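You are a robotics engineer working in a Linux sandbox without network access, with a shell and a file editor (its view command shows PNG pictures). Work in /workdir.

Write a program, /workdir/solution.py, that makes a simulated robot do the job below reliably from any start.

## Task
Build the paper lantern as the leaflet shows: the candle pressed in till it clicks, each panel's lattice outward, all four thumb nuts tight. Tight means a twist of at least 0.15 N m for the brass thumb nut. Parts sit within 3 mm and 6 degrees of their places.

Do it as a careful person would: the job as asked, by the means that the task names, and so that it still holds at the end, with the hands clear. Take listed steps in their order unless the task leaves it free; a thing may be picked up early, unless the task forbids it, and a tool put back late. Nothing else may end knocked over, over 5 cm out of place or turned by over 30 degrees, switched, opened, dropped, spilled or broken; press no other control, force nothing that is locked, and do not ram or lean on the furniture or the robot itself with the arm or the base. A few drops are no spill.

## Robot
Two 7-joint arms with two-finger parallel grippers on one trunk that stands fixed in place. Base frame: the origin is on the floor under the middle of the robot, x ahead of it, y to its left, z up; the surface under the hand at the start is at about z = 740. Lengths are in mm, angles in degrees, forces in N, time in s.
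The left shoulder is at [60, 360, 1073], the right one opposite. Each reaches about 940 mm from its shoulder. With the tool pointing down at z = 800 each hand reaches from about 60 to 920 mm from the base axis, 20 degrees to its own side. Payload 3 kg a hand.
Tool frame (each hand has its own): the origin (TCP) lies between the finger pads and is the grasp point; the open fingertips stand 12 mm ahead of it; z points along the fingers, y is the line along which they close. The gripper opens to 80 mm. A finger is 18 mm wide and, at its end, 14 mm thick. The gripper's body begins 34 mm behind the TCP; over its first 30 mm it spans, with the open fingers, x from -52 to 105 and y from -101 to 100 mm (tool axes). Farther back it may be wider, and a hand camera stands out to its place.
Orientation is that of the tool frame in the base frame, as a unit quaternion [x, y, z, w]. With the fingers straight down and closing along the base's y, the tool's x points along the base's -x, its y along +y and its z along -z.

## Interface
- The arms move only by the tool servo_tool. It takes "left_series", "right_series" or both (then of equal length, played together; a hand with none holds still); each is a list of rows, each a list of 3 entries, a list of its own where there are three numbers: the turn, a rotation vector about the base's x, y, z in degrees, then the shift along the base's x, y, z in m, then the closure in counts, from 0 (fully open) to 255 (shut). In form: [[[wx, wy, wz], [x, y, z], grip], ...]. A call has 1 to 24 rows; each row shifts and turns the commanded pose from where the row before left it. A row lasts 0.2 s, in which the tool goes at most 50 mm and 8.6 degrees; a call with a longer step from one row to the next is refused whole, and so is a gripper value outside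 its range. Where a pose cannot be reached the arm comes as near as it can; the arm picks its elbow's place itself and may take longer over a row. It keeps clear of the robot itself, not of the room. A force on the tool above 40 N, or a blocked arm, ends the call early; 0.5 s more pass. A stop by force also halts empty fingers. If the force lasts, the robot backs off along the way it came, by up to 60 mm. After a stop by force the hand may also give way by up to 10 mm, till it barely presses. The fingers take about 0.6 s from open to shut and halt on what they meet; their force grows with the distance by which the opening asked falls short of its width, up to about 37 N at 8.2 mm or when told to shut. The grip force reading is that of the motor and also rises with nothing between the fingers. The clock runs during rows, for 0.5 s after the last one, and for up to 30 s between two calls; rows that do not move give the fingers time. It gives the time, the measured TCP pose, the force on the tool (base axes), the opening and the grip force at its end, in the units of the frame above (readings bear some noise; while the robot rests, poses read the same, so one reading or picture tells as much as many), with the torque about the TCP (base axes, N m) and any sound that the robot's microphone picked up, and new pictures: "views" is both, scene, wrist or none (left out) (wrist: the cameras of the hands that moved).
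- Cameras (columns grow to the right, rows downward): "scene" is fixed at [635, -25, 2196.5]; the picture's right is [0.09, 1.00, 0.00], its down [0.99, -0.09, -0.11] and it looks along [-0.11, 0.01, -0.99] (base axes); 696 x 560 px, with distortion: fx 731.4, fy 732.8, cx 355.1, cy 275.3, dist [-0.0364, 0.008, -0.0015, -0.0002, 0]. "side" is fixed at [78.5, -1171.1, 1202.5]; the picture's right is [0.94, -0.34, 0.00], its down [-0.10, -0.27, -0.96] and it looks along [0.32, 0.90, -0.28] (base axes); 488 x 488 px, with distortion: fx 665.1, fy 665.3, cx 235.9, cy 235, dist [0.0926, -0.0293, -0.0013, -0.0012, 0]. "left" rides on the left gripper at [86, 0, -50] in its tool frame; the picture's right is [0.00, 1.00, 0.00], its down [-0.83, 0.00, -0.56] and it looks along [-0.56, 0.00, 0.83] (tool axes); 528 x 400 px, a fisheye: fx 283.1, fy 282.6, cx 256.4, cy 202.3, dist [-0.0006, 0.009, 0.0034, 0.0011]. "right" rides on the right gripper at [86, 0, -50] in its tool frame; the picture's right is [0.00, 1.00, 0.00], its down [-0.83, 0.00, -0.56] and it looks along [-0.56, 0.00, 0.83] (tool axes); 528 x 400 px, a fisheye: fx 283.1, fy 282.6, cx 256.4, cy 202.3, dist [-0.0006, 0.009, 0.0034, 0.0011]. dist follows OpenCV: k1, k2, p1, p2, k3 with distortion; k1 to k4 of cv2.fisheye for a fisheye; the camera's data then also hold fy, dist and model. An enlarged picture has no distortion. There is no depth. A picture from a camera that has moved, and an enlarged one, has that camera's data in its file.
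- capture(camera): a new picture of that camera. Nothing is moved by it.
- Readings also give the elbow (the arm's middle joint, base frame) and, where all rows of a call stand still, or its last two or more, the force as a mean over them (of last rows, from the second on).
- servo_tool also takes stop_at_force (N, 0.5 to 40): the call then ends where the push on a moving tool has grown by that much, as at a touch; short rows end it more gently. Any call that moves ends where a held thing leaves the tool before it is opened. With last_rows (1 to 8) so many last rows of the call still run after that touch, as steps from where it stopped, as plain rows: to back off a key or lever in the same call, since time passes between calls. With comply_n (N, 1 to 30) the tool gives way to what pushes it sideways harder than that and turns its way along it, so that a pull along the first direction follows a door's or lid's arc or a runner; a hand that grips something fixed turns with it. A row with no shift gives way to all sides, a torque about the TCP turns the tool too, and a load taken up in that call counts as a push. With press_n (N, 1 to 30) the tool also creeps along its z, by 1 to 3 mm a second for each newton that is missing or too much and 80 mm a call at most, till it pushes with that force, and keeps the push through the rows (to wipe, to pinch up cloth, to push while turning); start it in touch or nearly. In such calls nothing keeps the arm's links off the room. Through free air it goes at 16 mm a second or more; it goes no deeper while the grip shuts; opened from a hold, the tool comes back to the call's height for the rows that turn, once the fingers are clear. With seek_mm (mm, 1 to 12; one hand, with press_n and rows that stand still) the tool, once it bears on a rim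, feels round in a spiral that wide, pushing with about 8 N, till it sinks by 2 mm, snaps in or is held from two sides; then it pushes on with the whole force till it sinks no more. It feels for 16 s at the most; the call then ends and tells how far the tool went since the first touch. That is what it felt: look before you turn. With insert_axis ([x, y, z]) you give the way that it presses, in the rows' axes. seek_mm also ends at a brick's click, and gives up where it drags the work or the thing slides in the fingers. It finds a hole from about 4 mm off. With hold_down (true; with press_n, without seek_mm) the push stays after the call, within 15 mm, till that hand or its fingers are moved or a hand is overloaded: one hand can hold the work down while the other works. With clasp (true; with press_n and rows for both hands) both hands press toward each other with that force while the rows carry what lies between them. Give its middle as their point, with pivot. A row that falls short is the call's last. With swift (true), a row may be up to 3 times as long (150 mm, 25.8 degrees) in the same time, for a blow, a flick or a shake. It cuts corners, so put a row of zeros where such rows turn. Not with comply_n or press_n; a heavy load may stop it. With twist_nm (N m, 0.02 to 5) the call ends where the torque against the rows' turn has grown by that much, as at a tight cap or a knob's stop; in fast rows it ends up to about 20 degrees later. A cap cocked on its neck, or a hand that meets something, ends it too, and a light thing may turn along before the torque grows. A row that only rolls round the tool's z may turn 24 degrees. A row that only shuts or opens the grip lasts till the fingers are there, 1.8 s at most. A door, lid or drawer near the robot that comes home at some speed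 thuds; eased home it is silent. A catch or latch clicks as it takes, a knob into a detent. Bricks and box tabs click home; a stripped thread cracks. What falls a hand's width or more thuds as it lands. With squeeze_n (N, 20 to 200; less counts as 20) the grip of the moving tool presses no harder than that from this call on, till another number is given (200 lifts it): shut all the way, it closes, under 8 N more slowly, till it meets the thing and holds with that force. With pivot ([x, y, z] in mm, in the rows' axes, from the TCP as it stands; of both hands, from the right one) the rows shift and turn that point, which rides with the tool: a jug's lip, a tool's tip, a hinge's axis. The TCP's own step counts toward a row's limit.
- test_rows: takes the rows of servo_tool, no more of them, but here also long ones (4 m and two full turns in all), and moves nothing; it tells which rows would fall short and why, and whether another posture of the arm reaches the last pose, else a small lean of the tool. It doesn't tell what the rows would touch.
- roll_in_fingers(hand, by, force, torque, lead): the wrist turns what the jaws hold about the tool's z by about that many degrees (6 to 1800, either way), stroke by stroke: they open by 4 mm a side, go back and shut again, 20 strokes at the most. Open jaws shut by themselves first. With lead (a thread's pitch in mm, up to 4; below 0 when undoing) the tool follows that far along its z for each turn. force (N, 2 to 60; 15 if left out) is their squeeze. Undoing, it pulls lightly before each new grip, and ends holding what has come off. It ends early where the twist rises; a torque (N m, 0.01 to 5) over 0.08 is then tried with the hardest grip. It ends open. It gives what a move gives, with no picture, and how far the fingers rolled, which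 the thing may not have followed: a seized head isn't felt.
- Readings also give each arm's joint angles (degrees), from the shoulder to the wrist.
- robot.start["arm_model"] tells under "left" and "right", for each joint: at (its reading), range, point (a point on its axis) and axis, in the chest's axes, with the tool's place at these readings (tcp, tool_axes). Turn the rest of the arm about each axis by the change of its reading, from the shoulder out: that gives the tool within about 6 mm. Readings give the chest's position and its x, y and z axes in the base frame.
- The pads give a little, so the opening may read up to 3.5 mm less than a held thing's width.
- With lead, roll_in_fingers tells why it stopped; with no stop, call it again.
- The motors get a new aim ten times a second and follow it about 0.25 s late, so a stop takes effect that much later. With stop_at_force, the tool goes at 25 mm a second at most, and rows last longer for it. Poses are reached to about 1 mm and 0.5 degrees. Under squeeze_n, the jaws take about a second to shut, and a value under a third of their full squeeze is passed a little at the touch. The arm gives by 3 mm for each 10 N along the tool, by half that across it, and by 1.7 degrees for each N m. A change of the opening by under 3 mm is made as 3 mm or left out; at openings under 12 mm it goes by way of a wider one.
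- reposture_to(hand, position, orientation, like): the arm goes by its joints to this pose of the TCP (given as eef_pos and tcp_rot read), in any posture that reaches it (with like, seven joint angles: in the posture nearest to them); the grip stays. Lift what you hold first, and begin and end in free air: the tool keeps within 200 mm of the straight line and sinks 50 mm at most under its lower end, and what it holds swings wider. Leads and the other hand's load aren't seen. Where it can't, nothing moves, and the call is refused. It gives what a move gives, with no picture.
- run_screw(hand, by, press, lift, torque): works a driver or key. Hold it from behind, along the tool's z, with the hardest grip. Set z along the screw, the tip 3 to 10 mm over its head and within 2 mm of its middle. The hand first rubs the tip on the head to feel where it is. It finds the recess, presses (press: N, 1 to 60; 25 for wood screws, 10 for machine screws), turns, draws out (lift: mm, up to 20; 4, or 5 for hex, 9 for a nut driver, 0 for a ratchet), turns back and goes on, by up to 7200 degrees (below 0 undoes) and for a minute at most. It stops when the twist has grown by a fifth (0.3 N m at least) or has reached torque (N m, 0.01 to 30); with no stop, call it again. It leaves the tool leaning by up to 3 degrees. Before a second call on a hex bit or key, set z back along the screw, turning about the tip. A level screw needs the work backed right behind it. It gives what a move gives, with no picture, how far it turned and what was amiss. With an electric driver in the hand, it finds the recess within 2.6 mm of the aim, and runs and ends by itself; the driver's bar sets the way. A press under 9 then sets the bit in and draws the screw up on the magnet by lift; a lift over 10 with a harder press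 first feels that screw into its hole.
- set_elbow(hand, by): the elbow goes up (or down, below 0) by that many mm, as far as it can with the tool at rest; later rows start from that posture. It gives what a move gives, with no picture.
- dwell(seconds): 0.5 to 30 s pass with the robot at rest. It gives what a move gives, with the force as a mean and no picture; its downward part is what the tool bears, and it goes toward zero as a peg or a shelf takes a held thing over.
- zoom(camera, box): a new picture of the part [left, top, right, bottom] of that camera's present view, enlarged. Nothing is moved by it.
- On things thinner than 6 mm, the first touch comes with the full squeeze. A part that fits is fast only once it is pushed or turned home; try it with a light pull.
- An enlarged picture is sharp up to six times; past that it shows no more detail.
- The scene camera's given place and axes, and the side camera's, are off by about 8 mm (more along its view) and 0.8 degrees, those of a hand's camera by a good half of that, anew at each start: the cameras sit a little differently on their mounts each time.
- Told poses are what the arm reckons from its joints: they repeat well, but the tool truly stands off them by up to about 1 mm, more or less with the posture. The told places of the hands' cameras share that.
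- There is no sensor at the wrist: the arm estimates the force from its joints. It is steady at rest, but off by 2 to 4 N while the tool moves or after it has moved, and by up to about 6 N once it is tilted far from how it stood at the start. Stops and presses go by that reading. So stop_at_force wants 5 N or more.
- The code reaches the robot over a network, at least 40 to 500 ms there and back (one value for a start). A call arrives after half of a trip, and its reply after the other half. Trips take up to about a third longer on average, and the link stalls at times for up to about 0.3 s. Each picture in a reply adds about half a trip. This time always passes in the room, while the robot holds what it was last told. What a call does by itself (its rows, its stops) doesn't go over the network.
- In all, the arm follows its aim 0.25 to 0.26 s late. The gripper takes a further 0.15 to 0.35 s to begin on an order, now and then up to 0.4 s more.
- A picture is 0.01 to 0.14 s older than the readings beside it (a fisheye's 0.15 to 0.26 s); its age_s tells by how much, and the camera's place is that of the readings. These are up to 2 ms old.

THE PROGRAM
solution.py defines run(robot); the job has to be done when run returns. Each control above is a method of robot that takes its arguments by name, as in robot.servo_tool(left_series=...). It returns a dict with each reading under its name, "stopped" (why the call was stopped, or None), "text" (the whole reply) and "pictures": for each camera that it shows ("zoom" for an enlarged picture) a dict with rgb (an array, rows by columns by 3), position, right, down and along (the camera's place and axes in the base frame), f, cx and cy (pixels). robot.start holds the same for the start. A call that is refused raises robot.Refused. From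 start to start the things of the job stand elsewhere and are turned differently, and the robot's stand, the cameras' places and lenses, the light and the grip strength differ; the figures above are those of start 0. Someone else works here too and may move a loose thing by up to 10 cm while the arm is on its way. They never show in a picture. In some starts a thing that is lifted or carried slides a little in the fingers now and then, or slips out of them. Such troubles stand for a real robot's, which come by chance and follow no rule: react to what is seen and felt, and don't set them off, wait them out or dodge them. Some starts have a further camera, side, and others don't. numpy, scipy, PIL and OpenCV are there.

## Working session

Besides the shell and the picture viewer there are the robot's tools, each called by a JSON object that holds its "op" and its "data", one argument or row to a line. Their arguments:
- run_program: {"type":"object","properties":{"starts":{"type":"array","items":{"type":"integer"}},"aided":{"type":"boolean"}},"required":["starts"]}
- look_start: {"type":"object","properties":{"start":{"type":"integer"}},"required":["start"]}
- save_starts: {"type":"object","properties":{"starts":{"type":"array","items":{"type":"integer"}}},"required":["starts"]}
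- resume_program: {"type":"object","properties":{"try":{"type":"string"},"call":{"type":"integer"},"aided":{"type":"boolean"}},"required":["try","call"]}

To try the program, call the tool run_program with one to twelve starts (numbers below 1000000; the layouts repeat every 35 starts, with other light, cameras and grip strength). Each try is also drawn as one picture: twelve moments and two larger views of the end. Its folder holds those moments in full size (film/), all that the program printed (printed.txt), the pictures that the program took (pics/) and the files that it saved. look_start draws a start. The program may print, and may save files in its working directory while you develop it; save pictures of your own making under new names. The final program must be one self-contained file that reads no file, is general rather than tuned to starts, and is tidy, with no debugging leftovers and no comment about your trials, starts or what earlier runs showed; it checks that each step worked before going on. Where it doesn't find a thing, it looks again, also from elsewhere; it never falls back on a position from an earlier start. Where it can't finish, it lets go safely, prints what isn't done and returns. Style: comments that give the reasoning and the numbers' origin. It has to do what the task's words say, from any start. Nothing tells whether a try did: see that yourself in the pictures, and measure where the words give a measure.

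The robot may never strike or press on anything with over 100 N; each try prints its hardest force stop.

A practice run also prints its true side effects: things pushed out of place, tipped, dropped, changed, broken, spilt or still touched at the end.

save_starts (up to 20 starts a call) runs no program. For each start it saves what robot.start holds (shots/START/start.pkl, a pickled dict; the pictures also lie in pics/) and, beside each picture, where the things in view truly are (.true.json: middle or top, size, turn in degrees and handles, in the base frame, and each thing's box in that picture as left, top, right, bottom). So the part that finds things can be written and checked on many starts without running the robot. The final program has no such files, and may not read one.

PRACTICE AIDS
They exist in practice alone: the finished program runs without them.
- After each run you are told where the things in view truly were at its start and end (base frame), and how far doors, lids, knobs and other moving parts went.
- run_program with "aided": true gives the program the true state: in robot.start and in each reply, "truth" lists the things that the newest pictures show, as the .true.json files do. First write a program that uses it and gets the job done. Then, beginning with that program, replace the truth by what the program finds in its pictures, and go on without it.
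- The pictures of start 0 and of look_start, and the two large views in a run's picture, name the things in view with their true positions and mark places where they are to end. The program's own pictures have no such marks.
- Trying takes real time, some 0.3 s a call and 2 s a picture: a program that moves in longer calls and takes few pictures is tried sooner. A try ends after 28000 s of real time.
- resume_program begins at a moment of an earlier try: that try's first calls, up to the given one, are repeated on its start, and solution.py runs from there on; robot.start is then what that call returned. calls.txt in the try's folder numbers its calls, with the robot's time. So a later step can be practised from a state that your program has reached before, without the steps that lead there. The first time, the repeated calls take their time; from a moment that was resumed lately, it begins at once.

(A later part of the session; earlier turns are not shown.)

{"op": "run_program", "data": {
  "starts": [149,158,159,160,161,162,163,164,165,166,167,168]
}}

```text
start 149: the program ran to its end; ended at 1666 s after 650 calls; force stops 0; side effects: none; picture: runs/072_start149/film.png
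truly, at the start (base frame, mm): lantern base middle [636.0, 112.0, 760.0], turned -85.0 degrees; lantern post middle [673.0, -68.0, 835.0], turned -22.0 degrees; paper panel middle [553.0, 282.0, 812.0], turned -78.0 degrees; lantern post middle [651.0, -123.0, 835.0], turned -112.0 degrees; paper panel middle [597.0, 291.0, 812.0], turned -78.0 degrees; lantern post middle [706.0, -146.0, 835.0], turned 68.0 degrees; paper panel middle [632.0, 298.0, 812.0], turned -78.0 degrees; lantern post middle [729.0, -90.0, 835.0], turned 158.0 degrees; paper panel middle [675.0, 307.0, 812.0], turned -78.0 degrees; lantern top frame middle [522.0, 535.0, 747.0], turned 13.0 degrees; candle middle [530.0, -149.0, 758.0], turned 158.0 degrees; brass thumb nut middle [802.0, -212.0, 748.0], turned 109.0 degrees; brass thumb nut middle [571.0, -270.0, 748.0], turned 101.0 degrees; brass thumb nut middle [882.0, -149.0, 748.0], turned 68.0 degrees; brass thumb nut middle [774.0, 98.0, 748.0], turned 152.0 degrees; panel stand middle [614.0, 295.0, 753.0], turned -78.0 degrees
truly, at the end (base frame, mm): lantern base middle [474.0, 43.0, 760.0], turned -128.0 degrees; lantern post middle [389.0, 34.0, 837.0], turned -43.0 degrees; paper panel middle [436.0, -4.0, 834.0], turned -38.0 degrees; lantern post middle [464.0, 127.0, 837.0], turned -132.0 degrees; paper panel middle [521.0, 6.0, 835.0], turned 52.0 degrees; lantern post middle [484.0, -41.0, 837.0], turned 47.0 degrees; paper panel middle [511.0, 90.0, 834.0], turned 142.0 degrees; lantern post middle [558.0, 53.0, 837.0], turned 138.0 degrees; paper panel middle [426.0, 81.0, 834.0], turned -128.0 degrees; lantern top frame middle [474.0, 43.0, 907.0], turned -38.0 degrees; candle middle [474.0, 43.0, 800.0],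 turned 72.0 degrees; brass thumb nut middle [558.0, 53.0, 922.0], turned 161.0 degrees; brass thumb nut middle [464.0, 127.0, 922.0], turned 161.0 degrees; brass thumb nut middle [484.0, -41.0, 922.0], turned 22.0 degrees; brass thumb nut middle [389.0, 34.0, 922.0], turned 105.0 degrees
The lantern is built.
real 2277s cpu 130s sim 1666s calls 650

start 158: the program ran to its end; ended at 1929 s after 673 calls; force stops 0; side effects: none; picture: runs/072_start158/film.png
truly, at the start (base frame, mm): lantern base middle [712.0, 142.0, 760.0], turned -86.0 degrees; lantern post middle [728.0, -30.0, 835.0], turned 4.0 degrees; paper panel middle [628.0, 391.0, 812.0], turned -112.0 degrees; lantern post middle [732.0, -90.0, 835.0], turned -86.0 degrees; paper panel middle [669.0, 374.0, 812.0], turned -112.0 degrees; lantern post middle [792.0, -86.0, 835.0], turned 94.0 degrees; paper panel middle [702.0, 361.0, 812.0], turned -112.0 degrees; lantern post middle [788.0, -26.0, 835.0], turned -176.0 degrees; paper panel middle [743.0, 344.0, 812.0], turned -112.0 degrees; lantern top frame middle [632.0, 618.0, 747.0], turned 117.0 degrees; candle middle [903.0, -153.0, 758.0], turned 52.0 degrees; brass thumb nut middle [532.0, 70.0, 748.0], turned -42.0 degrees; brass thumb nut middle [533.0, -35.0, 748.0], turned -102.0 degrees; brass thumb nut middle [653.0, -60.0, 748.0], turned -175.0 degrees; brass thumb nut middle [834.0, -150.0, 748.0], turned -119.0 degrees; panel stand middle [685.0, 368.0, 753.0], turned -112.0 degrees
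truly, at the end (base frame, mm): lantern base middle [430.0, 153.0, 760.0], turned -119.0 degrees; lantern post middle [348.0, 129.0, 837.0], turned -34.0 degrees; paper panel middle [459.0, 205.0, 834.0], turned 152.0 degrees; lantern post middle [453.0, 72.0, 837.0], turned 58.0 degrees; paper panel middle [482.0, 124.0, 834.0], turned 61.0 degrees; lantern post middle [511.0, 176.0, 837.0], turned 147.0 degrees; paper panel middle [401.0, 101.0, 834.0], turned -28.0 degrees; lantern post middle [407.0, 234.0, 837.0], turned -123.0 degrees; paper panel middle [378.0, 182.0, 834.0], turned -119.0 degrees; lantern top frame middle [430.0, 153.0, 907.0], turned 60.0 degrees; candle middle [430.0, 153.0, 800.0], turned 171.0 degrees; brass thumb nut middle [453.0, 72.0, 922.0], turned -98.0 degrees; brass thumb nut middle [511.0, 176.0, 922.0], turned -158.0 degrees; brass thumb nut middle [407.0, 234.0, 922.0], turned -108.0 degrees; brass thumb nut middle [348.0, 129.0, 922.0], turned -44.0 degrees
The lantern is built.
real 2559s cpu 164s sim 1928s calls 673

start 159: the program ran to its end; ended at 1503 s after 623 calls; force stops 0; side effects: none; picture: runs/072_start159/film.png
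truly, at the start (base frame, mm): lantern base middle [775.0, 4.0, 760.0], turned -170.0 degrees; lantern post middle [760.0, -135.0, 835.0], turned -2.0 degrees; paper panel middle [654.0, 212.0, 812.0], turned -86.0 degrees; lantern post middle [758.0, -195.0, 835.0], turned -92.0 degrees; paper panel middle [699.0, 215.0, 812.0], turned -86.0 degrees; lantern post middle [818.0, -197.0, 835.0], turned 88.0 degrees; paper panel middle [734.0, 218.0, 812.0], turned -86.0 degrees; lantern post middle [820.0, -137.0, 835.0], turned 178.0 degrees; paper panel middle [778.0, 221.0, 812.0], turned -86.0 degrees; lantern top frame middle [578.0, 433.0, 747.0], turned 98.0 degrees; candle middle [579.0, -358.0, 758.0], turned -38.0 degrees; brass thumb nut middle [698.0, -158.0, 748.0], turned -146.0 degrees; brass thumb nut middle [752.0, -270.0, 748.0], turned -60.0 degrees; brass thumb nut middle [505.0, 93.0, 748.0], turned -124.0 degrees; brass thumb nut middle [552.0, -239.0, 748.0], turned 154.0 degrees; panel stand middle [716.0, 217.0, 753.0], turned -86.0 degrees
truly, at the end (base frame, mm): lantern base middle [448.0, -89.0, 760.0], turned -142.0 degrees; lantern post middle [438.0, -173.0, 837.0], turned 33.0 degrees; paper panel middle [401.0, -126.0, 834.0], turned -52.0 degrees; lantern post middle [364.0, -79.0, 837.0], turned -57.0 degrees; paper panel middle [485.0, -137.0, 834.0], turned 39.0 degrees; lantern post middle [532.0, -100.0, 837.0], turned 124.0 degrees; paper panel middle [496.0, -52.0, 834.0], turned 128.0 degrees; lantern post middle [459.0, -5.0, 837.0], turned -146.0 degrees; paper panel middle [412.0, -42.0, 834.0], turned -142.0 degrees; lantern top frame middle [450.0, -89.0, 907.0], turned 38.0 degrees; candle middle [448.0, -89.0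, 800.0], turned -38.0 degrees; brass thumb nut middle [364.0, -79.0, 922.0], turned -137.0 degrees; brass thumb nut middle [459.0, -5.0, 922.0], turned -51.0 degrees; brass thumb nut middle [532.0, -100.0, 922.0], turned -122.0 degrees; brass thumb nut middle [438.0, -173.0, 922.0], turned 177.0 degrees
The lantern is built.
real 2171s cpu 106s sim 1502s calls 623

start 160: the program ran to its end; ended at 1586 s after 636 calls; force stops 0; side effects: none; picture: runs/072_start160/film.png
truly, at the start (base frame, mm): lantern base middle [535.0, -128.0, 760.0], turned -49.0 degrees; lantern post middle [769.0, -129.0, 835.0], turned -10.0 degrees; paper panel middle [729.0, 50.0, 812.0], turned -70.0 degrees; lantern post middle [759.0, -188.0, 835.0], turned -100.0 degrees; paper panel middle [771.0, 65.0, 812.0], turned -70.0 degrees; lantern post middle [818.0, -199.0, 835.0], turned 80.0 degrees; paper panel middle [805.0, 78.0, 812.0], turned -70.0 degrees; lantern post middle [828.0, -140.0, 835.0], turned 170.0 degrees; paper panel middle [846.0, 93.0, 812.0], turned -70.0 degrees; lantern top frame middle [662.0, 293.0, 747.0], turned -147.0 degrees; candle middle [691.0, -364.0, 758.0], turned 108.0 degrees; brass thumb nut middle [883.0, -395.0, 748.0], turned 2.0 degrees; brass thumb nut middle [487.0, -335.0, 748.0], turned -162.0 degrees; brass thumb nut middle [722.0, -266.0, 748.0], turned -153.0 degrees; brass thumb nut middle [830.0, -277.0, 748.0], turned -3.0 degrees; panel stand middle [788.0, 71.0, 753.0], turned -70.0 degrees
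truly, at the end (base frame, mm): lantern base middle [510.0, -95.0, 760.0], turned -46.0 degrees; lantern post middle [425.0, -94.0, 837.0], turned -50.0 degrees; paper panel middle [467.0, -137.0, 834.0], turned -45.0 degrees; lantern post middle [509.0, -179.0, 837.0], turned 41.0 degrees; paper panel middle [552.0, -137.0, 835.0], turned 45.0 degrees; lantern post middle [595.0, -95.0, 837.0], turned 130.0 degrees; paper panel middle [553.0, -53.0, 835.0], turned 135.0 degrees; lantern post middle [511.0, -10.0, 837.0], turned -139.0 degrees; paper panel middle [468.0, -52.0, 834.0], turned -135.0 degrees; lantern top frame middle [511.0, -94.0, 907.0], turned -135.0 degrees; candle middle [510.0, -95.0, 800.0], turned 149.0 degrees; brass thumb nut middle [425.0, -94.0, 922.0], turned 48.0 degrees; brass thumb nut middle [595.0, -95.0, 923.0], turned 131.0 degrees; brass thumb nut middle [511.0, -10.0, 922.0], turned -92.0 degrees; brass thumb nut middle [509.0, -179.0, 923.0], turned -57.0 degrees
Setback: the fingers closed to 0.0 mm, not on the nut
The lantern is built.
real 2325s cpu 115s sim 1586s calls 636

start 161: the program ran to its end; ended at 2338 s after 831 calls; force stops 0; side effects: none; picture: runs/072_start161/film.png
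truly, at the start (base frame, mm): lantern base middle [553.0, 6.0, 760.0], turned 5.0 degrees; lantern post middle [712.0, -58.0, 835.0], turned 22.0 degrees; paper panel middle [660.0, 202.0, 812.0], turned -98.0 degrees; lantern post middle [734.0, -114.0, 835.0], turned -68.0 degrees; paper panel middle [704.0, 196.0, 812.0], turned -98.0 degrees; lantern post middle [790.0, -91.0, 835.0], turned 112.0 degrees; paper panel middle [739.0, 192.0, 812.0], turned -98.0 degrees; lantern post middle [767.0, -36.0, 835.0], turned -158.0 degrees; paper panel middle [783.0, 186.0, 812.0], turned -98.0 degrees; lantern top frame middle [668.0, 401.0, 747.0], turned 145.0 degrees; candle middle [746.0, -244.0, 758.0], turned -170.0 degrees; brass thumb nut middle [639.0, -172.0, 748.0], turned -49.0 degrees; brass thumb nut middle [672.0, -377.0, 748.0], turned 176.0 degrees; brass thumb nut middle [487.0, -332.0, 748.0], turned 13.0 degrees; brass thumb nut middle [545.0, -108.0, 748.0], turned -107.0 degrees; panel stand middle [721.0, 194.0, 753.0], turned -98.0 degrees
truly, at the end (base frame, mm): lantern base middle [393.0, 134.0, 760.0], turned -37.0 degrees; lantern post middle [308.0, 123.0, 837.0], turned -41.0 degrees; paper panel middle [357.0, 86.0, 834.0], turned -36.0 degrees; lantern post middle [404.0, 50.0, 837.0], turned 49.0 degrees; paper panel middle [441.0, 98.0, 834.0], turned -127.0 degrees; lantern post middle [381.0, 218.0, 837.0], turned -131.0 degrees; paper panel middle [429.0, 182.0, 834.0], turned 144.0 degrees; lantern post middle [477.0, 146.0, 837.0], turned 139.0 degrees; paper panel middle [345.0, 170.0, 834.0], turned -127.0 degrees; lantern top frame middle [393.0, 136.0, 907.0], turned 143.0 degrees; candle middle [393.0, 134.0,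 800.0], turned -42.0 degrees; brass thumb nut middle [404.0, 51.0, 923.0], turned -102.0 degrees; brass thumb nut middle [308.0, 123.0, 922.0], turned -122.0 degrees; brass thumb nut middle [381.0, 218.0, 922.0], turned 91.0 degrees; brass thumb nut middle [477.0, 146.0, 923.0], turned -78.0 degrees
Setback: the panel has slipped from the fingers
Setback: the nut has slipped from the fingers
Setback: the fingers closed to 0.0 mm, not on the nut
The lantern is built.
real 2987s cpu 269s sim 2337s calls 831

start 162: the program ran to its end; ended at 1640 s after 644 calls; force stops 0; side effects: none; picture: runs/072_start162/film.png
truly, at the start (base frame, mm): lantern base middle [526.0, 4.0, 760.0], turned 76.0 degrees; lantern post middle [663.0, -131.0, 835.0], turned 11.0 degrees; paper panel middle [511.0, 205.0, 812.0], turned -76.0 degrees; lantern post middle [675.0, -190.0, 835.0], turned -79.0 degrees; paper panel middle [554.0, 216.0, 812.0], turned -76.0 degrees; lantern post middle [734.0, -178.0, 835.0], turned 101.0 degrees; paper panel middle [589.0, 224.0, 812.0], turned -76.0 degrees; lantern post middle [722.0, -119.0, 835.0], turned -169.0 degrees; paper panel middle [632.0, 235.0, 812.0], turned -76.0 degrees; lantern top frame middle [583.0, 440.0, 747.0], turned 95.0 degrees; candle middle [668.0, -3.0, 758.0], turned -123.0 degrees; brass thumb nut middle [809.0, -347.0, 748.0], turned -95.0 degrees; brass thumb nut middle [471.0, -203.0, 748.0], turned -15.0 degrees; brass thumb nut middle [527.0, -263.0, 748.0], turned 15.0 degrees; brass thumb nut middle [693.0, -268.0, 748.0], turned -45.0 degrees; post stand middle [699.0, -155.0, 754.0], turned -79.0 degrees
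truly, at the end (base frame, mm): lantern base middle [425.0, -22.0, 760.0], turned 43.0 degrees; lantern post middle [340.0, -20.0, 837.0], turned -51.0 degrees; paper panel middle [381.0, -63.0, 834.0], turned -46.0 degrees; lantern post middle [422.0, -107.0, 837.0], turned 40.0 degrees; paper panel middle [468.0, 19.0, 834.0], turned 134.0 degrees; lantern post middle [427.0, 62.0, 837.0], turned -141.0 degrees; paper panel middle [466.0, -65.0, 834.0], turned 44.0 degrees; lantern post middle [510.0, -25.0, 837.0], turned 130.0 degrees; paper panel middle [384.0, 21.0, 834.0], turned -136.0 degrees; lantern top frame middle [426.0, -21.0, 907.0], turned 44.0 degrees; candle middle [425.0, -22.0, 800.0], turned -68.0 degrees; brass thumb nut middle [510.0, -25.0, 922.0], turned -31.0 degrees; brass thumb nut middle [422.0, -106.0, 922.0], turned -83.0 degrees; brass thumb nut middle [340.0, -20.0, 922.0], turned 64.0 degrees; brass thumb nut middle [427.0, 62.0, 922.0], turned -6.0 degrees
The lantern is built.
real 2325s cpu 118s sim 1640s calls 644

start 163: the program ran to its end; ended at 1734 s after 643 calls; force stops 0; side effects: none; picture: runs/072_start163/film.png
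truly, at the start (base frame, mm): lantern base middle [748.0, 47.0, 760.0], turned 102.0 degrees; lantern post middle [763.0, -118.0, 835.0], turned 14.0 degrees; paper panel middle [624.0, 221.0, 812.0], turned -75.0 degrees; lantern post middle [777.0, -177.0, 835.0], turned -76.0 degrees; paper panel middle [667.0, 232.0, 812.0], turned -75.0 degrees; lantern post middle [836.0, -163.0, 835.0], turned 104.0 degrees; paper panel middle [702.0, 241.0, 812.0], turned -75.0 degrees; lantern post middle [822.0, -104.0, 835.0], turned -166.0 degrees; paper panel middle [745.0, 253.0, 812.0], turned -75.0 degrees; lantern top frame middle [657.0, 459.0, 747.0], turned -84.0 degrees; candle middle [553.0, -117.0, 758.0], turned -24.0 degrees; brass thumb nut middle [553.0, -178.0, 748.0], turned 7.0 degrees; brass thumb nut middle [663.0, -154.0, 748.0], turned 26.0 degrees; brass thumb nut middle [512.0, -11.0, 748.0], turned -128.0 degrees; brass thumb nut middle [738.0, -267.0, 748.0], turned 81.0 degrees; post stand middle [800.0, -141.0, 754.0], turned -76.0 degrees
truly, at the end (base frame, mm): lantern base middle [435.0, 154.0, 760.0], turned 61.0 degrees; lantern post middle [458.0, 73.0, 837.0], turned 57.0 degrees; paper panel middle [406.0, 101.0, 834.0], turned -28.0 degrees; lantern post middle [353.0, 130.0, 837.0], turned -33.0 degrees; paper panel middle [487.0, 125.0, 834.0], turned 62.0 degrees; lantern post middle [516.0, 178.0, 837.0], turned 147.0 degrees; paper panel middle [464.0, 206.0, 835.0], turned 152.0 degrees; lantern post middle [412.0, 235.0, 837.0], turned -123.0 degrees; paper panel middle [383.0, 183.0, 834.0], turned -118.0 degrees; lantern top frame middle [436.0, 155.0, 907.0], turned -119.0 degrees; candle middle [435.0, 154.0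, 800.0], turned -14.0 degrees; brass thumb nut middle [353.0, 131.0, 922.0], turned -39.0 degrees; brass thumb nut middle [411.0, 236.0, 922.0], turned 90.0 degrees; brass thumb nut middle [458.0, 73.0, 923.0], turned 176.0 degrees; brass thumb nut middle [516.0, 178.0, 923.0], turned 165.0 degrees
Setback: the right arm was stopped on its way: stopped in row 5 (right hand): the held thing left the tool; the commanded pose is now the measured one
The lantern is built.
real 2361s cpu 124s sim 1734s calls 643

start 164: the program ran to its end; ended at 1703 s after 593 calls; force stops 0; side effects: none; picture: runs/072_start164/film.png
truly, at the start (base frame, mm): lantern base middle [520.0, -20.0, 760.0], turned -155.0 degrees; lantern post middle [708.0, -141.0, 835.0], turned -1.0 degrees; paper panel middle [679.0, 125.0, 812.0], turned -88.0 degrees; lantern post middle [707.0, -201.0, 835.0], turned -91.0 degrees; paper panel middle [723.0, 126.0, 812.0], turned -88.0 degrees; lantern post middle [767.0, -202.0, 835.0], turned 89.0 degrees; paper panel middle [759.0, 127.0, 812.0], turned -88.0 degrees; lantern post middle [768.0, -142.0, 835.0], turned 179.0 degrees; paper panel middle [803.0, 129.0, 812.0], turned -88.0 degrees; lantern top frame middle [705.0, 346.0, 747.0], turned 30.0 degrees; candle middle [621.0, -273.0, 758.0], turned -13.0 degrees; brass thumb nut middle [430.0, -338.0, 748.0], turned 112.0 degrees; brass thumb nut middle [495.0, -159.0, 748.0], turned -121.0 degrees; brass thumb nut middle [686.0, -265.0, 748.0], turned 67.0 degrees; brass thumb nut middle [672.0, -392.0, 748.0], turned -115.0 degrees; panel stand middle [741.0, 127.0, 753.0], turned -88.0 degrees
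truly, at the end (base frame, mm): lantern base middle [480.0, 20.0, 760.0], turned -129.0 degrees; lantern post middle [488.0, -65.0, 837.0], turned 46.0 degrees; paper panel middle [433.0, 59.0, 834.0], turned -129.0 degrees; lantern post middle [395.0, 12.0, 837.0], turned -44.0 degrees; paper panel middle [526.0, -18.0, 834.0], turned 51.0 degrees; lantern post middle [564.0, 28.0, 837.0], turned 137.0 degrees; paper panel middle [517.0, 66.0, 834.0], turned 141.0 degrees; lantern post middle [472.0, 104.0, 837.0], turned -133.0 degrees; paper panel middle [441.0, -26.0, 834.0], turned -39.0 degrees; lantern top frame middle [480.0, 20.0, 907.0], turned -39.0 degrees; candle middle [480.0, 20.0, 800.0], turned 35.0 degrees; brass thumb nut middle [395.0, 12.0, 922.0], turned 144.0 degrees; brass thumb nut middle [488.0, -65.0, 922.0], turned -95.0 degrees; brass thumb nut middle [564.0, 29.0, 922.0], turned 81.0 degrees; brass thumb nut middle [472.0, 104.0, 922.0], turned -72.0 degrees
The lantern is built.
real 2327s cpu 100s sim 1703s calls 593

start 165: the program ran to its end; ended at 1966 s after 765 calls; force stops 0; side effects: none; picture: runs/072_start165/film.png
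truly, at the start (base frame, mm): lantern base middle [714.0, -30.0, 760.0], turned 92.0 degrees; lantern post middle [786.0, -188.0, 835.0], turned 6.0 degrees; paper panel middle [644.0, 151.0, 812.0], turned -59.0 degrees; lantern post middle [792.0, -248.0, 835.0], turned -84.0 degrees; paper panel middle [682.0, 174.0, 812.0], turned -59.0 degrees; lantern post middle [852.0, -242.0, 835.0], turned 96.0 degrees; paper panel middle [712.0, 193.0, 812.0], turned -59.0 degrees; lantern post middle [846.0, -182.0, 835.0], turned -174.0 degrees; paper panel middle [750.0, 216.0, 812.0], turned -59.0 degrees; lantern top frame middle [783.0, 381.0, 747.0], turned 90.0 degrees; candle middle [840.0, -101.0, 758.0], turned -167.0 degrees; brass thumb nut middle [544.0, -256.0, 748.0], turned 176.0 degrees; brass thumb nut middle [661.0, -382.0, 748.0], turned 65.0 degrees; brass thumb nut middle [786.0, -362.0, 748.0], turned 31.0 degrees; brass thumb nut middle [510.0, -93.0, 748.0], turned 40.0 degrees; panel stand middle [697.0, 183.0, 753.0], turned -59.0 degrees
truly, at the end (base frame, mm): lantern base middle [454.0, 84.0, 760.0], turned 54.0 degrees; lantern post middle [467.0, 0.0, 837.0], turned 51.0 degrees; paper panel middle [419.0, 35.0, 834.0], turned -35.0 degrees; lantern post middle [370.0, 70.0, 837.0], turned -40.0 degrees; paper panel middle [503.0, 48.0, 835.0], turned 55.0 degrees; lantern post middle [538.0, 98.0, 837.0], turned 140.0 degrees; paper panel middle [488.0, 132.0, 834.0], turned 145.0 degrees; lantern post middle [440.0, 167.0, 837.0], turned -129.0 degrees; paper panel middle [405.0, 119.0, 834.0], turned -125.0 degrees; lantern top frame middle [455.0, 84.0, 907.0], turned 55.0 degrees; candle middle [454.0, 84.0, 800.0], turned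 -92.0 degrees; brass thumb nut middle [440.0, 168.0, 922.0], turned -124.0 degrees; brass thumb nut middle [538.0, 98.0, 923.0], turned 46.0 degrees; brass thumb nut middle [370.0, 70.0, 922.0], turned 93.0 degrees; brass thumb nut middle [467.0, 0.0, 923.0], turned -35.0 degrees
Setback: the frame has slipped from the fingers
Setback: the nut has slipped from the fingers
Setback: the right arm was stopped on its way: stopped in row 5 (right hand): the held thing left the tool; the commanded pose is now the measured one
The lantern is built.
real 2589s cpu 171s sim 1966s calls 765

start 166: the program ran to its end; ended at 1727 s after 682 calls; force stops 0; side effects: none; picture: runs/072_start166/film.png
truly, at the start (base frame, mm): lantern base middle [713.0, -16.0, 760.0], turned 101.0 degrees; lantern post middle [590.0, -170.0, 835.0], turned -18.0 degrees; paper panel middle [523.0, 162.0, 812.0], turned -63.0 degrees; lantern post middle [571.0, -227.0, 835.0], turned -108.0 degrees; paper panel middle [563.0, 182.0, 812.0], turned -63.0 degrees; lantern post middle [628.0, -246.0, 835.0], turned 72.0 degrees; paper panel middle [595.0, 198.0, 812.0], turned -63.0 degrees; lantern post middle [647.0, -189.0, 835.0], turned 162.0 degrees; paper panel middle [634.0, 218.0, 812.0], turned -63.0 degrees; lantern top frame middle [687.0, 430.0, 747.0], turned -172.0 degrees; candle middle [700.0, -333.0, 758.0], turned -97.0 degrees; brass thumb nut middle [494.0, -228.0, 748.0], turned 165.0 degrees; brass thumb nut middle [574.0, -383.0, 748.0], turned -142.0 degrees; brass thumb nut middle [746.0, -134.0, 748.0], turned -167.0 degrees; brass thumb nut middle [477.0, -52.0, 748.0], turned -171.0 degrees; panel stand middle [579.0, 190.0, 753.0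], turned -63.0 degrees
truly, at the end (base frame, mm): lantern base middle [426.0, -45.0, 760.0], turned 131.0 degrees; lantern post middle [342.0, -39.0, 837.0], turned -53.0 degrees; paper panel middle [381.0, -84.0, 834.0], turned -48.0 degrees; lantern post middle [431.0, 40.0, 837.0], turned -142.0 degrees; paper panel middle [466.0, -90.0, 834.0], turned 42.0 degrees; lantern post middle [421.0, -129.0, 837.0], turned 38.0 degrees; paper panel middle [471.0, -5.0, 834.0], turned 132.0 degrees; lantern post middle [511.0, -50.0, 837.0], turned 127.0 degrees; paper panel middle [386.0, 0.0, 834.0], turned -138.0 degrees; lantern top frame middle [426.0, -45.0, 907.0], turned 132.0 degrees; candle middle [426.0, -45.0, 800.0], turned -53.0 degrees; brass thumb nut middle [431.0, 40.0, 922.0], turned -177.0 degrees; brass thumb nut middle [421.0, -129.0, 922.0], turned -135.0 degrees; brass thumb nut middle [511.0, -50.0, 922.0], turned -145.0 degrees; brass thumb nut middle [342.0, -39.0, 922.0], turned -146.0 degrees
Setback: the fingers closed to 0.0 mm, not on the nut
The lantern is built.
real 2420s cpu 211s sim 1727s calls 682

start 167: the program ran to its end; ended at 1640 s after 628 calls; force stops 0; side effects: none; picture: runs/072_start167/film.png
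truly, at the start (base frame, mm): lantern base middle [775.0, 94.0, 760.0], turned 66.0 degrees; lantern post middle [763.0, -54.0, 835.0], turned 6.0 degrees; paper panel middle [713.0, 283.0, 812.0], turned -87.0 degrees; lantern post middle [769.0, -114.0, 835.0], turned -84.0 degrees; paper panel middle [758.0, 285.0, 812.0], turned -87.0 degrees; lantern post middle [829.0, -108.0, 835.0], turned 96.0 degrees; paper panel middle [793.0, 287.0, 812.0], turned -87.0 degrees; lantern post middle [823.0, -48.0, 835.0], turned -174.0 degrees; paper panel middle [838.0, 289.0, 812.0], turned -87.0 degrees; lantern top frame middle [714.0, 502.0, 747.0], turned -148.0 degrees; candle middle [606.0, 242.0, 758.0], turned 74.0 degrees; brass thumb nut middle [630.0, -80.0, 748.0], turned 177.0 degrees; brass thumb nut middle [581.0, -80.0, 748.0], turned 102.0 degrees; brass thumb nut middle [715.0, -195.0, 748.0], turned 98.0 degrees; brass thumb nut middle [604.0, 67.0, 748.0], turned 88.0 degrees; panel stand middle [775.0, 286.0, 753.0], turned -87.0 degrees
truly, at the end (base frame, mm): lantern base middle [471.0, 89.0, 760.0], turned 56.0 degrees; lantern post middle [487.0, 5.0, 837.0], turned 52.0 degrees; paper panel middle [437.0, 39.0, 834.0], turned -34.0 degrees; lantern post middle [388.0, 72.0, 837.0], turned -38.0 degrees; paper panel middle [521.0, 55.0, 834.0], turned 56.0 degrees; lantern post middle [554.0, 105.0, 837.0], turned 142.0 degrees; paper panel middle [504.0, 138.0, 834.0], turned 147.0 degrees; lantern post middle [454.0, 172.0, 837.0], turned -128.0 degrees; paper panel middle [421.0, 122.0, 834.0], turned -123.0 degrees; lantern top frame middle [471.0, 89.0, 907.0], turned 146.0 degrees; candle middle [471.0, 89.0, 800.0], turned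 56.0 degrees; brass thumb nut middle [387.0, 72.0, 922.0], turned -146.0 degrees; brass thumb nut middle [554.0, 105.0, 923.0], turned 44.0 degrees; brass thumb nut middle [454.0, 172.0, 922.0], turned 154.0 degrees; brass thumb nut middle [486.0, 5.0, 923.0], turned 17.0 degrees
Setback: the fingers closed to 0.0 mm, not on the nut
The lantern is built.
real 2281s cpu 153s sim 1640s calls 628

start 168: the program ran to its end; ended at 1617 s after 715 calls; force stops 0; side effects: none; picture: runs/072_start168/film.png
truly, at the start (base frame, mm): lantern base middle [617.0, -43.0, 760.0], turned -14.0 degrees; lantern post middle [757.0, -161.0, 835.0], turned 6.0 degrees; paper panel middle [665.0, 127.0, 812.0], turned -52.0 degrees; lantern post middle [764.0, -220.0, 835.0], turned -84.0 degrees; paper panel middle [700.0, 155.0, 812.0], turned -52.0 degrees; lantern post middle [823.0, -214.0, 835.0], turned 96.0 degrees; paper panel middle [728.0, 177.0, 812.0], turned -52.0 degrees; lantern post middle [817.0, -155.0, 835.0], turned -174.0 degrees; paper panel middle [763.0, 204.0, 812.0], turned -52.0 degrees; lantern top frame middle [751.0, 424.0, 747.0], turned -174.0 degrees; candle middle [659.0, -254.0, 758.0], turned 143.0 degrees; brass thumb nut middle [885.0, -249.0, 748.0], turned -13.0 degrees; brass thumb nut middle [888.0, -67.0, 748.0], turned -129.0 degrees; brass thumb nut middle [523.0, -444.0, 748.0], turned -159.0 degrees; brass thumb nut middle [701.0, -332.0, 748.0], turned -165.0 degrees; panel stand middle [714.0, 166.0, 753.0], turned -52.0 degrees
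truly, at the end (base frame, mm): lantern base middle [494.0, 19.0, 760.0], turned -39.0 degrees; lantern post middle [503.0, -66.0, 837.0], turned 47.0 degrees; paper panel middle [446.0, 56.0, 834.0], turned -128.0 degrees; lantern post middle [409.0, 9.0, 837.0], turned -42.0 degrees; paper panel middle [541.0, -18.0, 834.0], turned 52.0 degrees; lantern post middle [578.0, 28.0, 837.0], turned 137.0 degrees; paper panel middle [531.0, 66.0, 834.0], turned 142.0 degrees; lantern post middle [484.0, 103.0, 837.0], turned -132.0 degrees; paper panel middle [456.0, -29.0, 834.0], turned -38.0 degrees; lantern top frame middle [495.0, 19.0, 907.0], turned 142.0 degrees; candle middle [494.0, 19.0, 800.0], turned -43.0 degrees; brass thumb nut middle [578.0, 28.0, 922.0], turned 38.0 degrees; brass thumb nut middle [503.0, -66.0, 922.0], turned 167.0 degrees; brass thumb nut middle [484.0, 103.0, 922.0], turned -113.0 degrees; brass thumb nut middle [409.0, 9.0, 922.0], turned -105.0 degrees
The lantern is built.
real 2208s cpu 107s sim 1617s calls 715
```

```bash
cd /workdir; python3 t_miss.py 072; grep -h "mount" runs/072_start*/log.txt | cut -c1-160; grep -n -E "fit_panel|lattice|!!|look_for|identify|stand_panel|scoop|> grasp|> put|> release|gauge_load|move_aside" runs/072_start161/log.txt | grep -i -E "panel|lattice|!!" | cut -c1-200
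```

```text
072_start149 {'candle': 'L', 'post': 'RRLR', 'panel': 'LLLL', 'frame': 'L', 'nut': 'R1L1R1R1'}
072_start158 {'candle': 'R', 'post': 'LRRR', 'panel': 'LlLLL', 'frame': 'L', 'nut': 'R1R1R1R1'}
072_start159 {'candle': 'R', 'post': 'RRRR', 'panel': 'LLLL', 'frame': 'L', 'nut': 'R1L1R1R1'}
072_start160 {'candle': 'R', 'post': 'RRRR', 'panel': 'RLLL', 'frame': 'L', 'nut': 'R1R1R1R1'}
072_start161 {'candle': 'rR', 'post': 'LRRR', 'panel': 'LLLlL', 'frame': 'L', 'nut': 'r0R1r0R1L1R1'}
072_start162 {'candle': 'R', 'post': 'LRRR', 'panel': 'LRRL', 'frame': 'L', 'nut': 'R1R1R1R1'}
072_start163 {'candle': 'R', 'post': 'RRRR', 'panel': 'LLLL', 'frame': 'L', 'nut': 'L1R1R1R1'}
072_start164 {'candle': 'L', 'post': 'RRRR', 'panel': 'LLLL', 'frame': 'L', 'nut': 'R1R1R1R1'}
072_start165 {'candle': 'R', 'post': 'RRRR', 'panel': 'LRlLL', 'frame': 'lL', 'nut': 'r0R1R1R1R1'}
072_start166 {'candle': 'R', 'post': 'LRLR', 'panel': 'LLlLR', 'frame': 'L', 'nut': 'R1R1r0R1R1'}
072_start167 {'candle': 'L', 'post': 'RRRR', 'panel': 'LLLL', 'frame': 'L', 'nut': 'R1R1R1R1'}
072_start168 {'candle': 'R', 'post': 'RRRR', 'panel': 'LLLL', 'frame': 'L', 'nut': 'R1R1R1R1'}
[(('candle', False), 1), (('candle', True), 11), (('frame', False), 1), (('frame', True), 12), (('nut', False), 4), (('nut', True), 46), (('nut felt', False), 50), (('panel', False), 4), (('panel', True), 45), (('post', True), 48)]
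('candle', 'left') 3 [0.25 0.29 0.33 0.54 0.7 ]
('candle', 'right') 9 [0.01 0.1  0.29 0.48 0.93]
('frame', 'left') 12 [-1.45 -1.05 -0.86 -0.77  0.03]
('nut', 'left') 4 [4.59 4.84 5.1  5.27 5.33]
('nut', 'right') 44 [4.02 4.51 4.84 5.14 5.55]
('panel', 'left') 43 [-0.57 -0.25 -0.1   0.1   0.34]
('panel', 'right') 5 [-0.32 -0.22 -0.13  0.02  0.2 ]
('post', 'left') 6 [-1.68 -1.23 -0.97 -0.83 -0.56]
('post', 'right') 42 [-1.65 -1.14 -0.79 -0.44  0.08]
 650   1666 mount (-2.3 3.4 -11.3|-0.4 -0.4 0.5) told (0.0 0.0 3.2|-0.0 0.0 0.0) bias [ 0.22 -0.45  0.  ]
 650   1666 mount (-3.9 5.0 -5.6|-0.1 -0.0 0.1) told (0.0 0.0 0.0|-0.0 0.0 0.0) bias [ 0.08 -0.55  0.  ]
 673   1928 mount (1.7 -1.4 4.9|-0.5 0.3 0.1) told (0.0 0.0 0.0|-0.0 0.0 0.0) bias [-0.07  0.43  0.  ]
 673   1928 mount (1.9 0.3 1.6|-0.8 -0.3 0.1) told (0.0 0.0 0.0|-0.0 0.0 0.0) bias [0.12 0.51 0.  ]
 623   1502 mount (1.5 -1.4 -1.9|0.0 0.2 -0.1) told (0.0 0.0 0.0|-0.0 0.0 0.0) bias [0.65 0.44 0.  ]
 623   1502 mount (-1.1 1.8 2.9|-0.2 0.0 0.2) told (0.0 0.0 0.0|-0.0 0.0 0.0) bias [0.41 0.45 0.  ]
 636   1586 mount (1.2 -3.4 5.5|0.1 0.4 -0.1) told (0.0 0.0 0.0|-0.0 0.0 0.0) bias [-0.44 -0.09  0.  ]
 636   1586 mount (3.4 -3.5 -7.7|-0.3 -0.1 0.0) told (0.0 0.0 0.0|-0.0 0.0 0.0) bias [-0.56 -0.18  0.  ]
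 831   2337 mount (1.3 1.2 -4.8|-0.1 0.1 0.4) told (0.0 0.0 0.0|-0.0 0.0 0.0) bias [-0.29 -0.52  0.  ]
 831   2337 mount (-3.9 -0.4 -4.5|0.0 -0.2 0.2) told (0.0 0.0 0.0|-0.0 0.0 0.0) bias [-0.33 -0.68  0.  ]
 644   1640 mount (-1.7 -3.0 4.5|-0.2 -0.2 -0.2) told (0.0 0.0 0.0|-0.0 0.0 0.0) bias [-0.46  0.55  0.  ]
 644   1640 mount (-1.0 -0.7 -6.0|-0.4 0.3 0.2) told (0.0 0.0 0.0|-0.0 0.0 0.0) bias [-0.4   0.48  0.  ]
 643   1734 mount (5.6 0.0 10.0|-0.0 0.2 -0.3) told (0.0 0.0 0.0|-0.0 0.0 0.0) bias [-0.24  0.59  0.  ]
 643   1734 mount (1.6 1.4 -0.5|-0.2 -0.4 0.4) told (0.0 0.0 0.0|-0.0 0.0 0.0) bias [-0.12  0.45  0.  ]
 593   1703 mount (2.7 -1.5 -0.6|-0.0 -0.1 -0.2) told (0.0 0.0 0.0|-0.0 0.0 0.0) bias [-0.37 -0.28  0.  ]
 593   1703 mount (-6.6 -1.5 4.1|-0.1 0.3 -0.2) told (0.0 0.0 0.0|-0.0 0.0 0.0) bias [-0.47 -0.23  0.  ]
 765   1966 mount (2.7 -3.2 -9.8|0.2 -0.1 0.9) told (0.0 0.0 0.0|-0.0 0.0 0.0) bias [0.66 0.45 0.  ]
 765   1966 mount (-7.0 0.8 -0.4|0.3 0.2 -0.6) told (0.0 0.0 0.0|-0.0 0.0 0.0) bias [0.54 0.42 0.  ]
 682   1727 mount (-3.4 -0.5 1.8|-0.4 -0.0 0.4) told (0.0 0.0 0.0|-0.0 0.0 0.0) bias [-0.3   0.62  0.  ]
 682   1727 mount (-0.3 3.9 -0.1|0.1 -0.4 -0.0) told (0.0 0.0 0.0|-0.0 0.0 0.0) bias [-0.16  0.53  0.  ]
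 628   1640 mount (-1.9 1.0 -6.7|0.1 -0.4 -0.4) told (0.0 0.0 0.0|-0.0 0.0 0.0) bias [-0.42  0.25  0.  ]
 628   1640 mount (-0.1 0.0 0.9|-0.1 -0.3 -0.9) told (0.0 0.0 0.0|-0.0 0.0 0.0) bias [-0.42  0.1   0.  ]
 715   1617 mount (-0.7 -1.6 4.5|-0.3 0.5 -0.6) told (0.0 0.0 0.0|-0.0 0.0 0.0) bias [0.72 0.14 0.  ]
 715   1617 mount (3.0 2.8 3.4|-0.1 -0.1 -0.2) told (0.0 0.0 0.0|-0.0 0.0 0.0) bias [0.75 0.02 0.  ]
123:  92    234   !! plan no grip takes the candle to its place
310: 247    541 > fit_panel 
312: 250    549   lattice_turn  panel(663.0 200.3 748.0|-97.5 0.0 2.3)  => 0
313: 250    549   lattice_turn  panel(702.3 195.2 748.0|-97.5 0.0 -1.7)  => 0
314: 250    549   lattice_turn  panel(741.8 190.0 748.0|-97.5 0.0 1.9)  => 0
315: 250    549   lattice_turn  panel(781.5 184.7 748.0|-97.5 -0.0 -2.0)  => 0
318: 254    558   > grasp  left panel(780.9 185.0 748.0|-97.4 0.0 -1.8) grip(-15.0 0.0 114.0|180.0 0.0 180.0)c0.6
322: 258    567   > put  left panel(781.3 185.0 772.6|-97.5 -0.2 -2.0) seat(421.3 95.1 770.0|-126.5 0.0 0.0)
325: 261    570       gauge_load  left panel(600.9 215.6 960.5|-126.7 -0.0 -0.2) => 0.99
337: 269    590     > release  left panel(421.6 93.7 769.7|-126.6 0.0 0.0) seat(422.0 93.7 770.0|-126.2 0.0 0.0)
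340: 273    596 > fit_panel 
343: 277    602   > grasp  left panel(661.7 200.1 748.0|-97.5 0.0 2.0) grip(-15.0 0.0 114.0|180.0 0.0 180.0)c0.6
347: 285    616   > put  left panel(660.3 199.2 772.5|-97.4 -0.2 2.0) seat(434.6 10.2 770.0|-36.3 0.0 0.0)
350: 288    620       gauge_load  left panel(613.7 70.8 960.5|-36.2 0.0 0.2) => 0.99
362: 299    643     > release  left panel(434.5 9.2 770.1|-36.1 -0.0 0.2) seat(434.5 10.2 770.0|-36.2 0.0 0.0)
365: 303    649 > fit_panel 
368: 307    656   > grasp  left panel(741.0 190.5 748.0|-97.6 0.0 2.1) grip(0.0 0.0 124.5|-0.0 0.0 180.0)c4.0
372: 311    664   > put  left panel(739.9 190.5 772.6|-97.2 0.2 2.0) seat(505.6 107.2 770.0|143.8 0.0 0.0)
375: 314    670       gauge_load  left panel(565.4 168.8 960.6|144.0 -0.3 0.3) => 1.00
387: 323    690     > release  left panel(505.6 105.9 770.0|144.3 0.2 0.2) seat(505.1 107.1 770.0|143.7 0.0 0.0)
390: 327    697 > fit_panel 
393: 331    702   > grasp  left panel(701.5 196.0 748.0|-97.3 0.0 -1.9) grip(-15.0 0.0 114.0|180.0 0.0 180.0)c0.6
397: 335    711   > put  left panel(702.0 195.3 772.8|-97.4 0.1 -1.9) seat(518.0 23.3 770.0|53.7 0.0 0.0)
400: 336    716       !! lower the left arm was stopped on its way: stopped in row 20 (left hand): the held thing left the tool; the commanded pose is now the measured one
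401: 336    716     !! put the panel has slipped from the fingers
403: 337    717 > look_for  panel(657.4 57.9 0.0|0.0 0.0 0.0)
414: 343    726   > identify  panel(596.1 56.0 742.4|39.4 -0.1 90.0)
427: 349    748 > fit_panel 
428: 349    748   > stand_panel_up  panel(596.8 55.3 742.2|-140.7 0.0 -90.0)
430: 349    748       !! first_shove the fallen panel can't be got at
441: 361    788 > look_for  panel(637.6 5.4 0.0|0.0 0.0 0.0)
452: 367    800   > identify  panel(596.4 55.2 742.3|40.2 -0.0 89.9)
465: 373    820 > fit_panel 
466: 373    820   > stand_panel_up  panel(678.5 -44.6 742.2|39.3 -0.0 -90.0)
474: 381    875 > look_for  panel(575.8 -31.0 0.0|0.0 0.0 0.0)
485: 388    892   > identify  panel(606.7 -85.6 742.6|-150.5 0.0 90.1)
499: 396    929 > fit_panel 
500: 396    929   > stand_panel_up  panel(606.7 -84.7 742.2|29.6 0.0 -90.0)
508: 404    957 > look_for  panel(503.1 32.7 0.0|0.0 0.0 0.0)
519: 411    974   > identify  panel(448.1 64.9 743.1|53.6 -0.0 90.3)
532: 417    995 > fit_panel 
533: 417    995   > stand_panel_up  panel(551.8 -11.3 742.2|54.2 0.0 -90.0)
534: 417    995     > scoop_up  panel(551.8 -11.3 742.2|54.2 0.0 -90.0) left grip(0.0 0.0 114.0|-0.0 0.0 180.0)c0.0  seat(780.5 184.1 748.0|82.6 0.0 0.0)
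554: 429   1035       > put  left panel(399.1 132.8 1005.7|145.6 0.0 -0.2) seat(780.5 184.1 748.0|82.6 0.0 0.0)
563: 432   1042           gauge_load  left panel(600.5 126.4 939.7|82.8 -1.4 0.1) => 0.93
577: 445   1065           gauge_load  left panel(781.4 307.3 937.2|82.3 -0.1 -0.1) => 0.93
593: 453   1078           gauge_load  left panel(781.3 306.0 938.7|82.3 -0.2 -0.1) => 0.90
609: 461   1090           gauge_load  left panel(780.6 305.6 938.4|82.7 -0.0 0.1) => 0.90
623: 472   1110           gauge_load  left panel(780.6 305.1 937.9|82.9 0.2 0.1) => 0.91
639: 485   1130           gauge_load  left panel(780.4 306.0 938.3|82.6 -0.2 0.1) => 0.89
646: 492   1144       > release  left panel(780.4 185.8 748.2|82.7 -0.2 0.1) seat(781.0 185.5 748.0|82.4 0.0 0.0)
648: 495   1150 > fit_panel 
650: 497   1153   lattice_turn  panel(782.0 184.9 748.0|83.1 0.0 0.1)  => None
655: 499   1156     lattice_turn  panel(781.2 186.5 748.0|82.5 0.0 0.4)  => 180
659: 503   1162   > grasp  left panel(781.0 185.0 748.0|-97.6 0.0 -0.8) grip(0.0 0.0 114.0|180.0 0.0 180.0)c0.0
663: 507   1170   > put  left panel(780.6 184.8 772.7|-97.7 -0.1 -0.8) seat(440.9 99.9 770.0|54.0 0.0 0.0)
666: 510   1176       gauge_load  left panel(560.1 159.7 959.9|53.6 0.3 0.1) => 0.98
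678: 519   1196     > release  left panel(442.5 100.2 769.8|54.2 -0.0 0.1) seat(442.1 100.7 770.0|54.2 0.0 0.0)
717: 559   1294       !! lower the right arm was stopped on its way: stopped in row 7 (right hand): the held thing left the tool; the commanded pose is now the measured one
718: 559   1294     !! put the nut has slipped from the fingers
872: 764   2088     !! grasp the fingers closed to 0.0 mm, not on the nut
```

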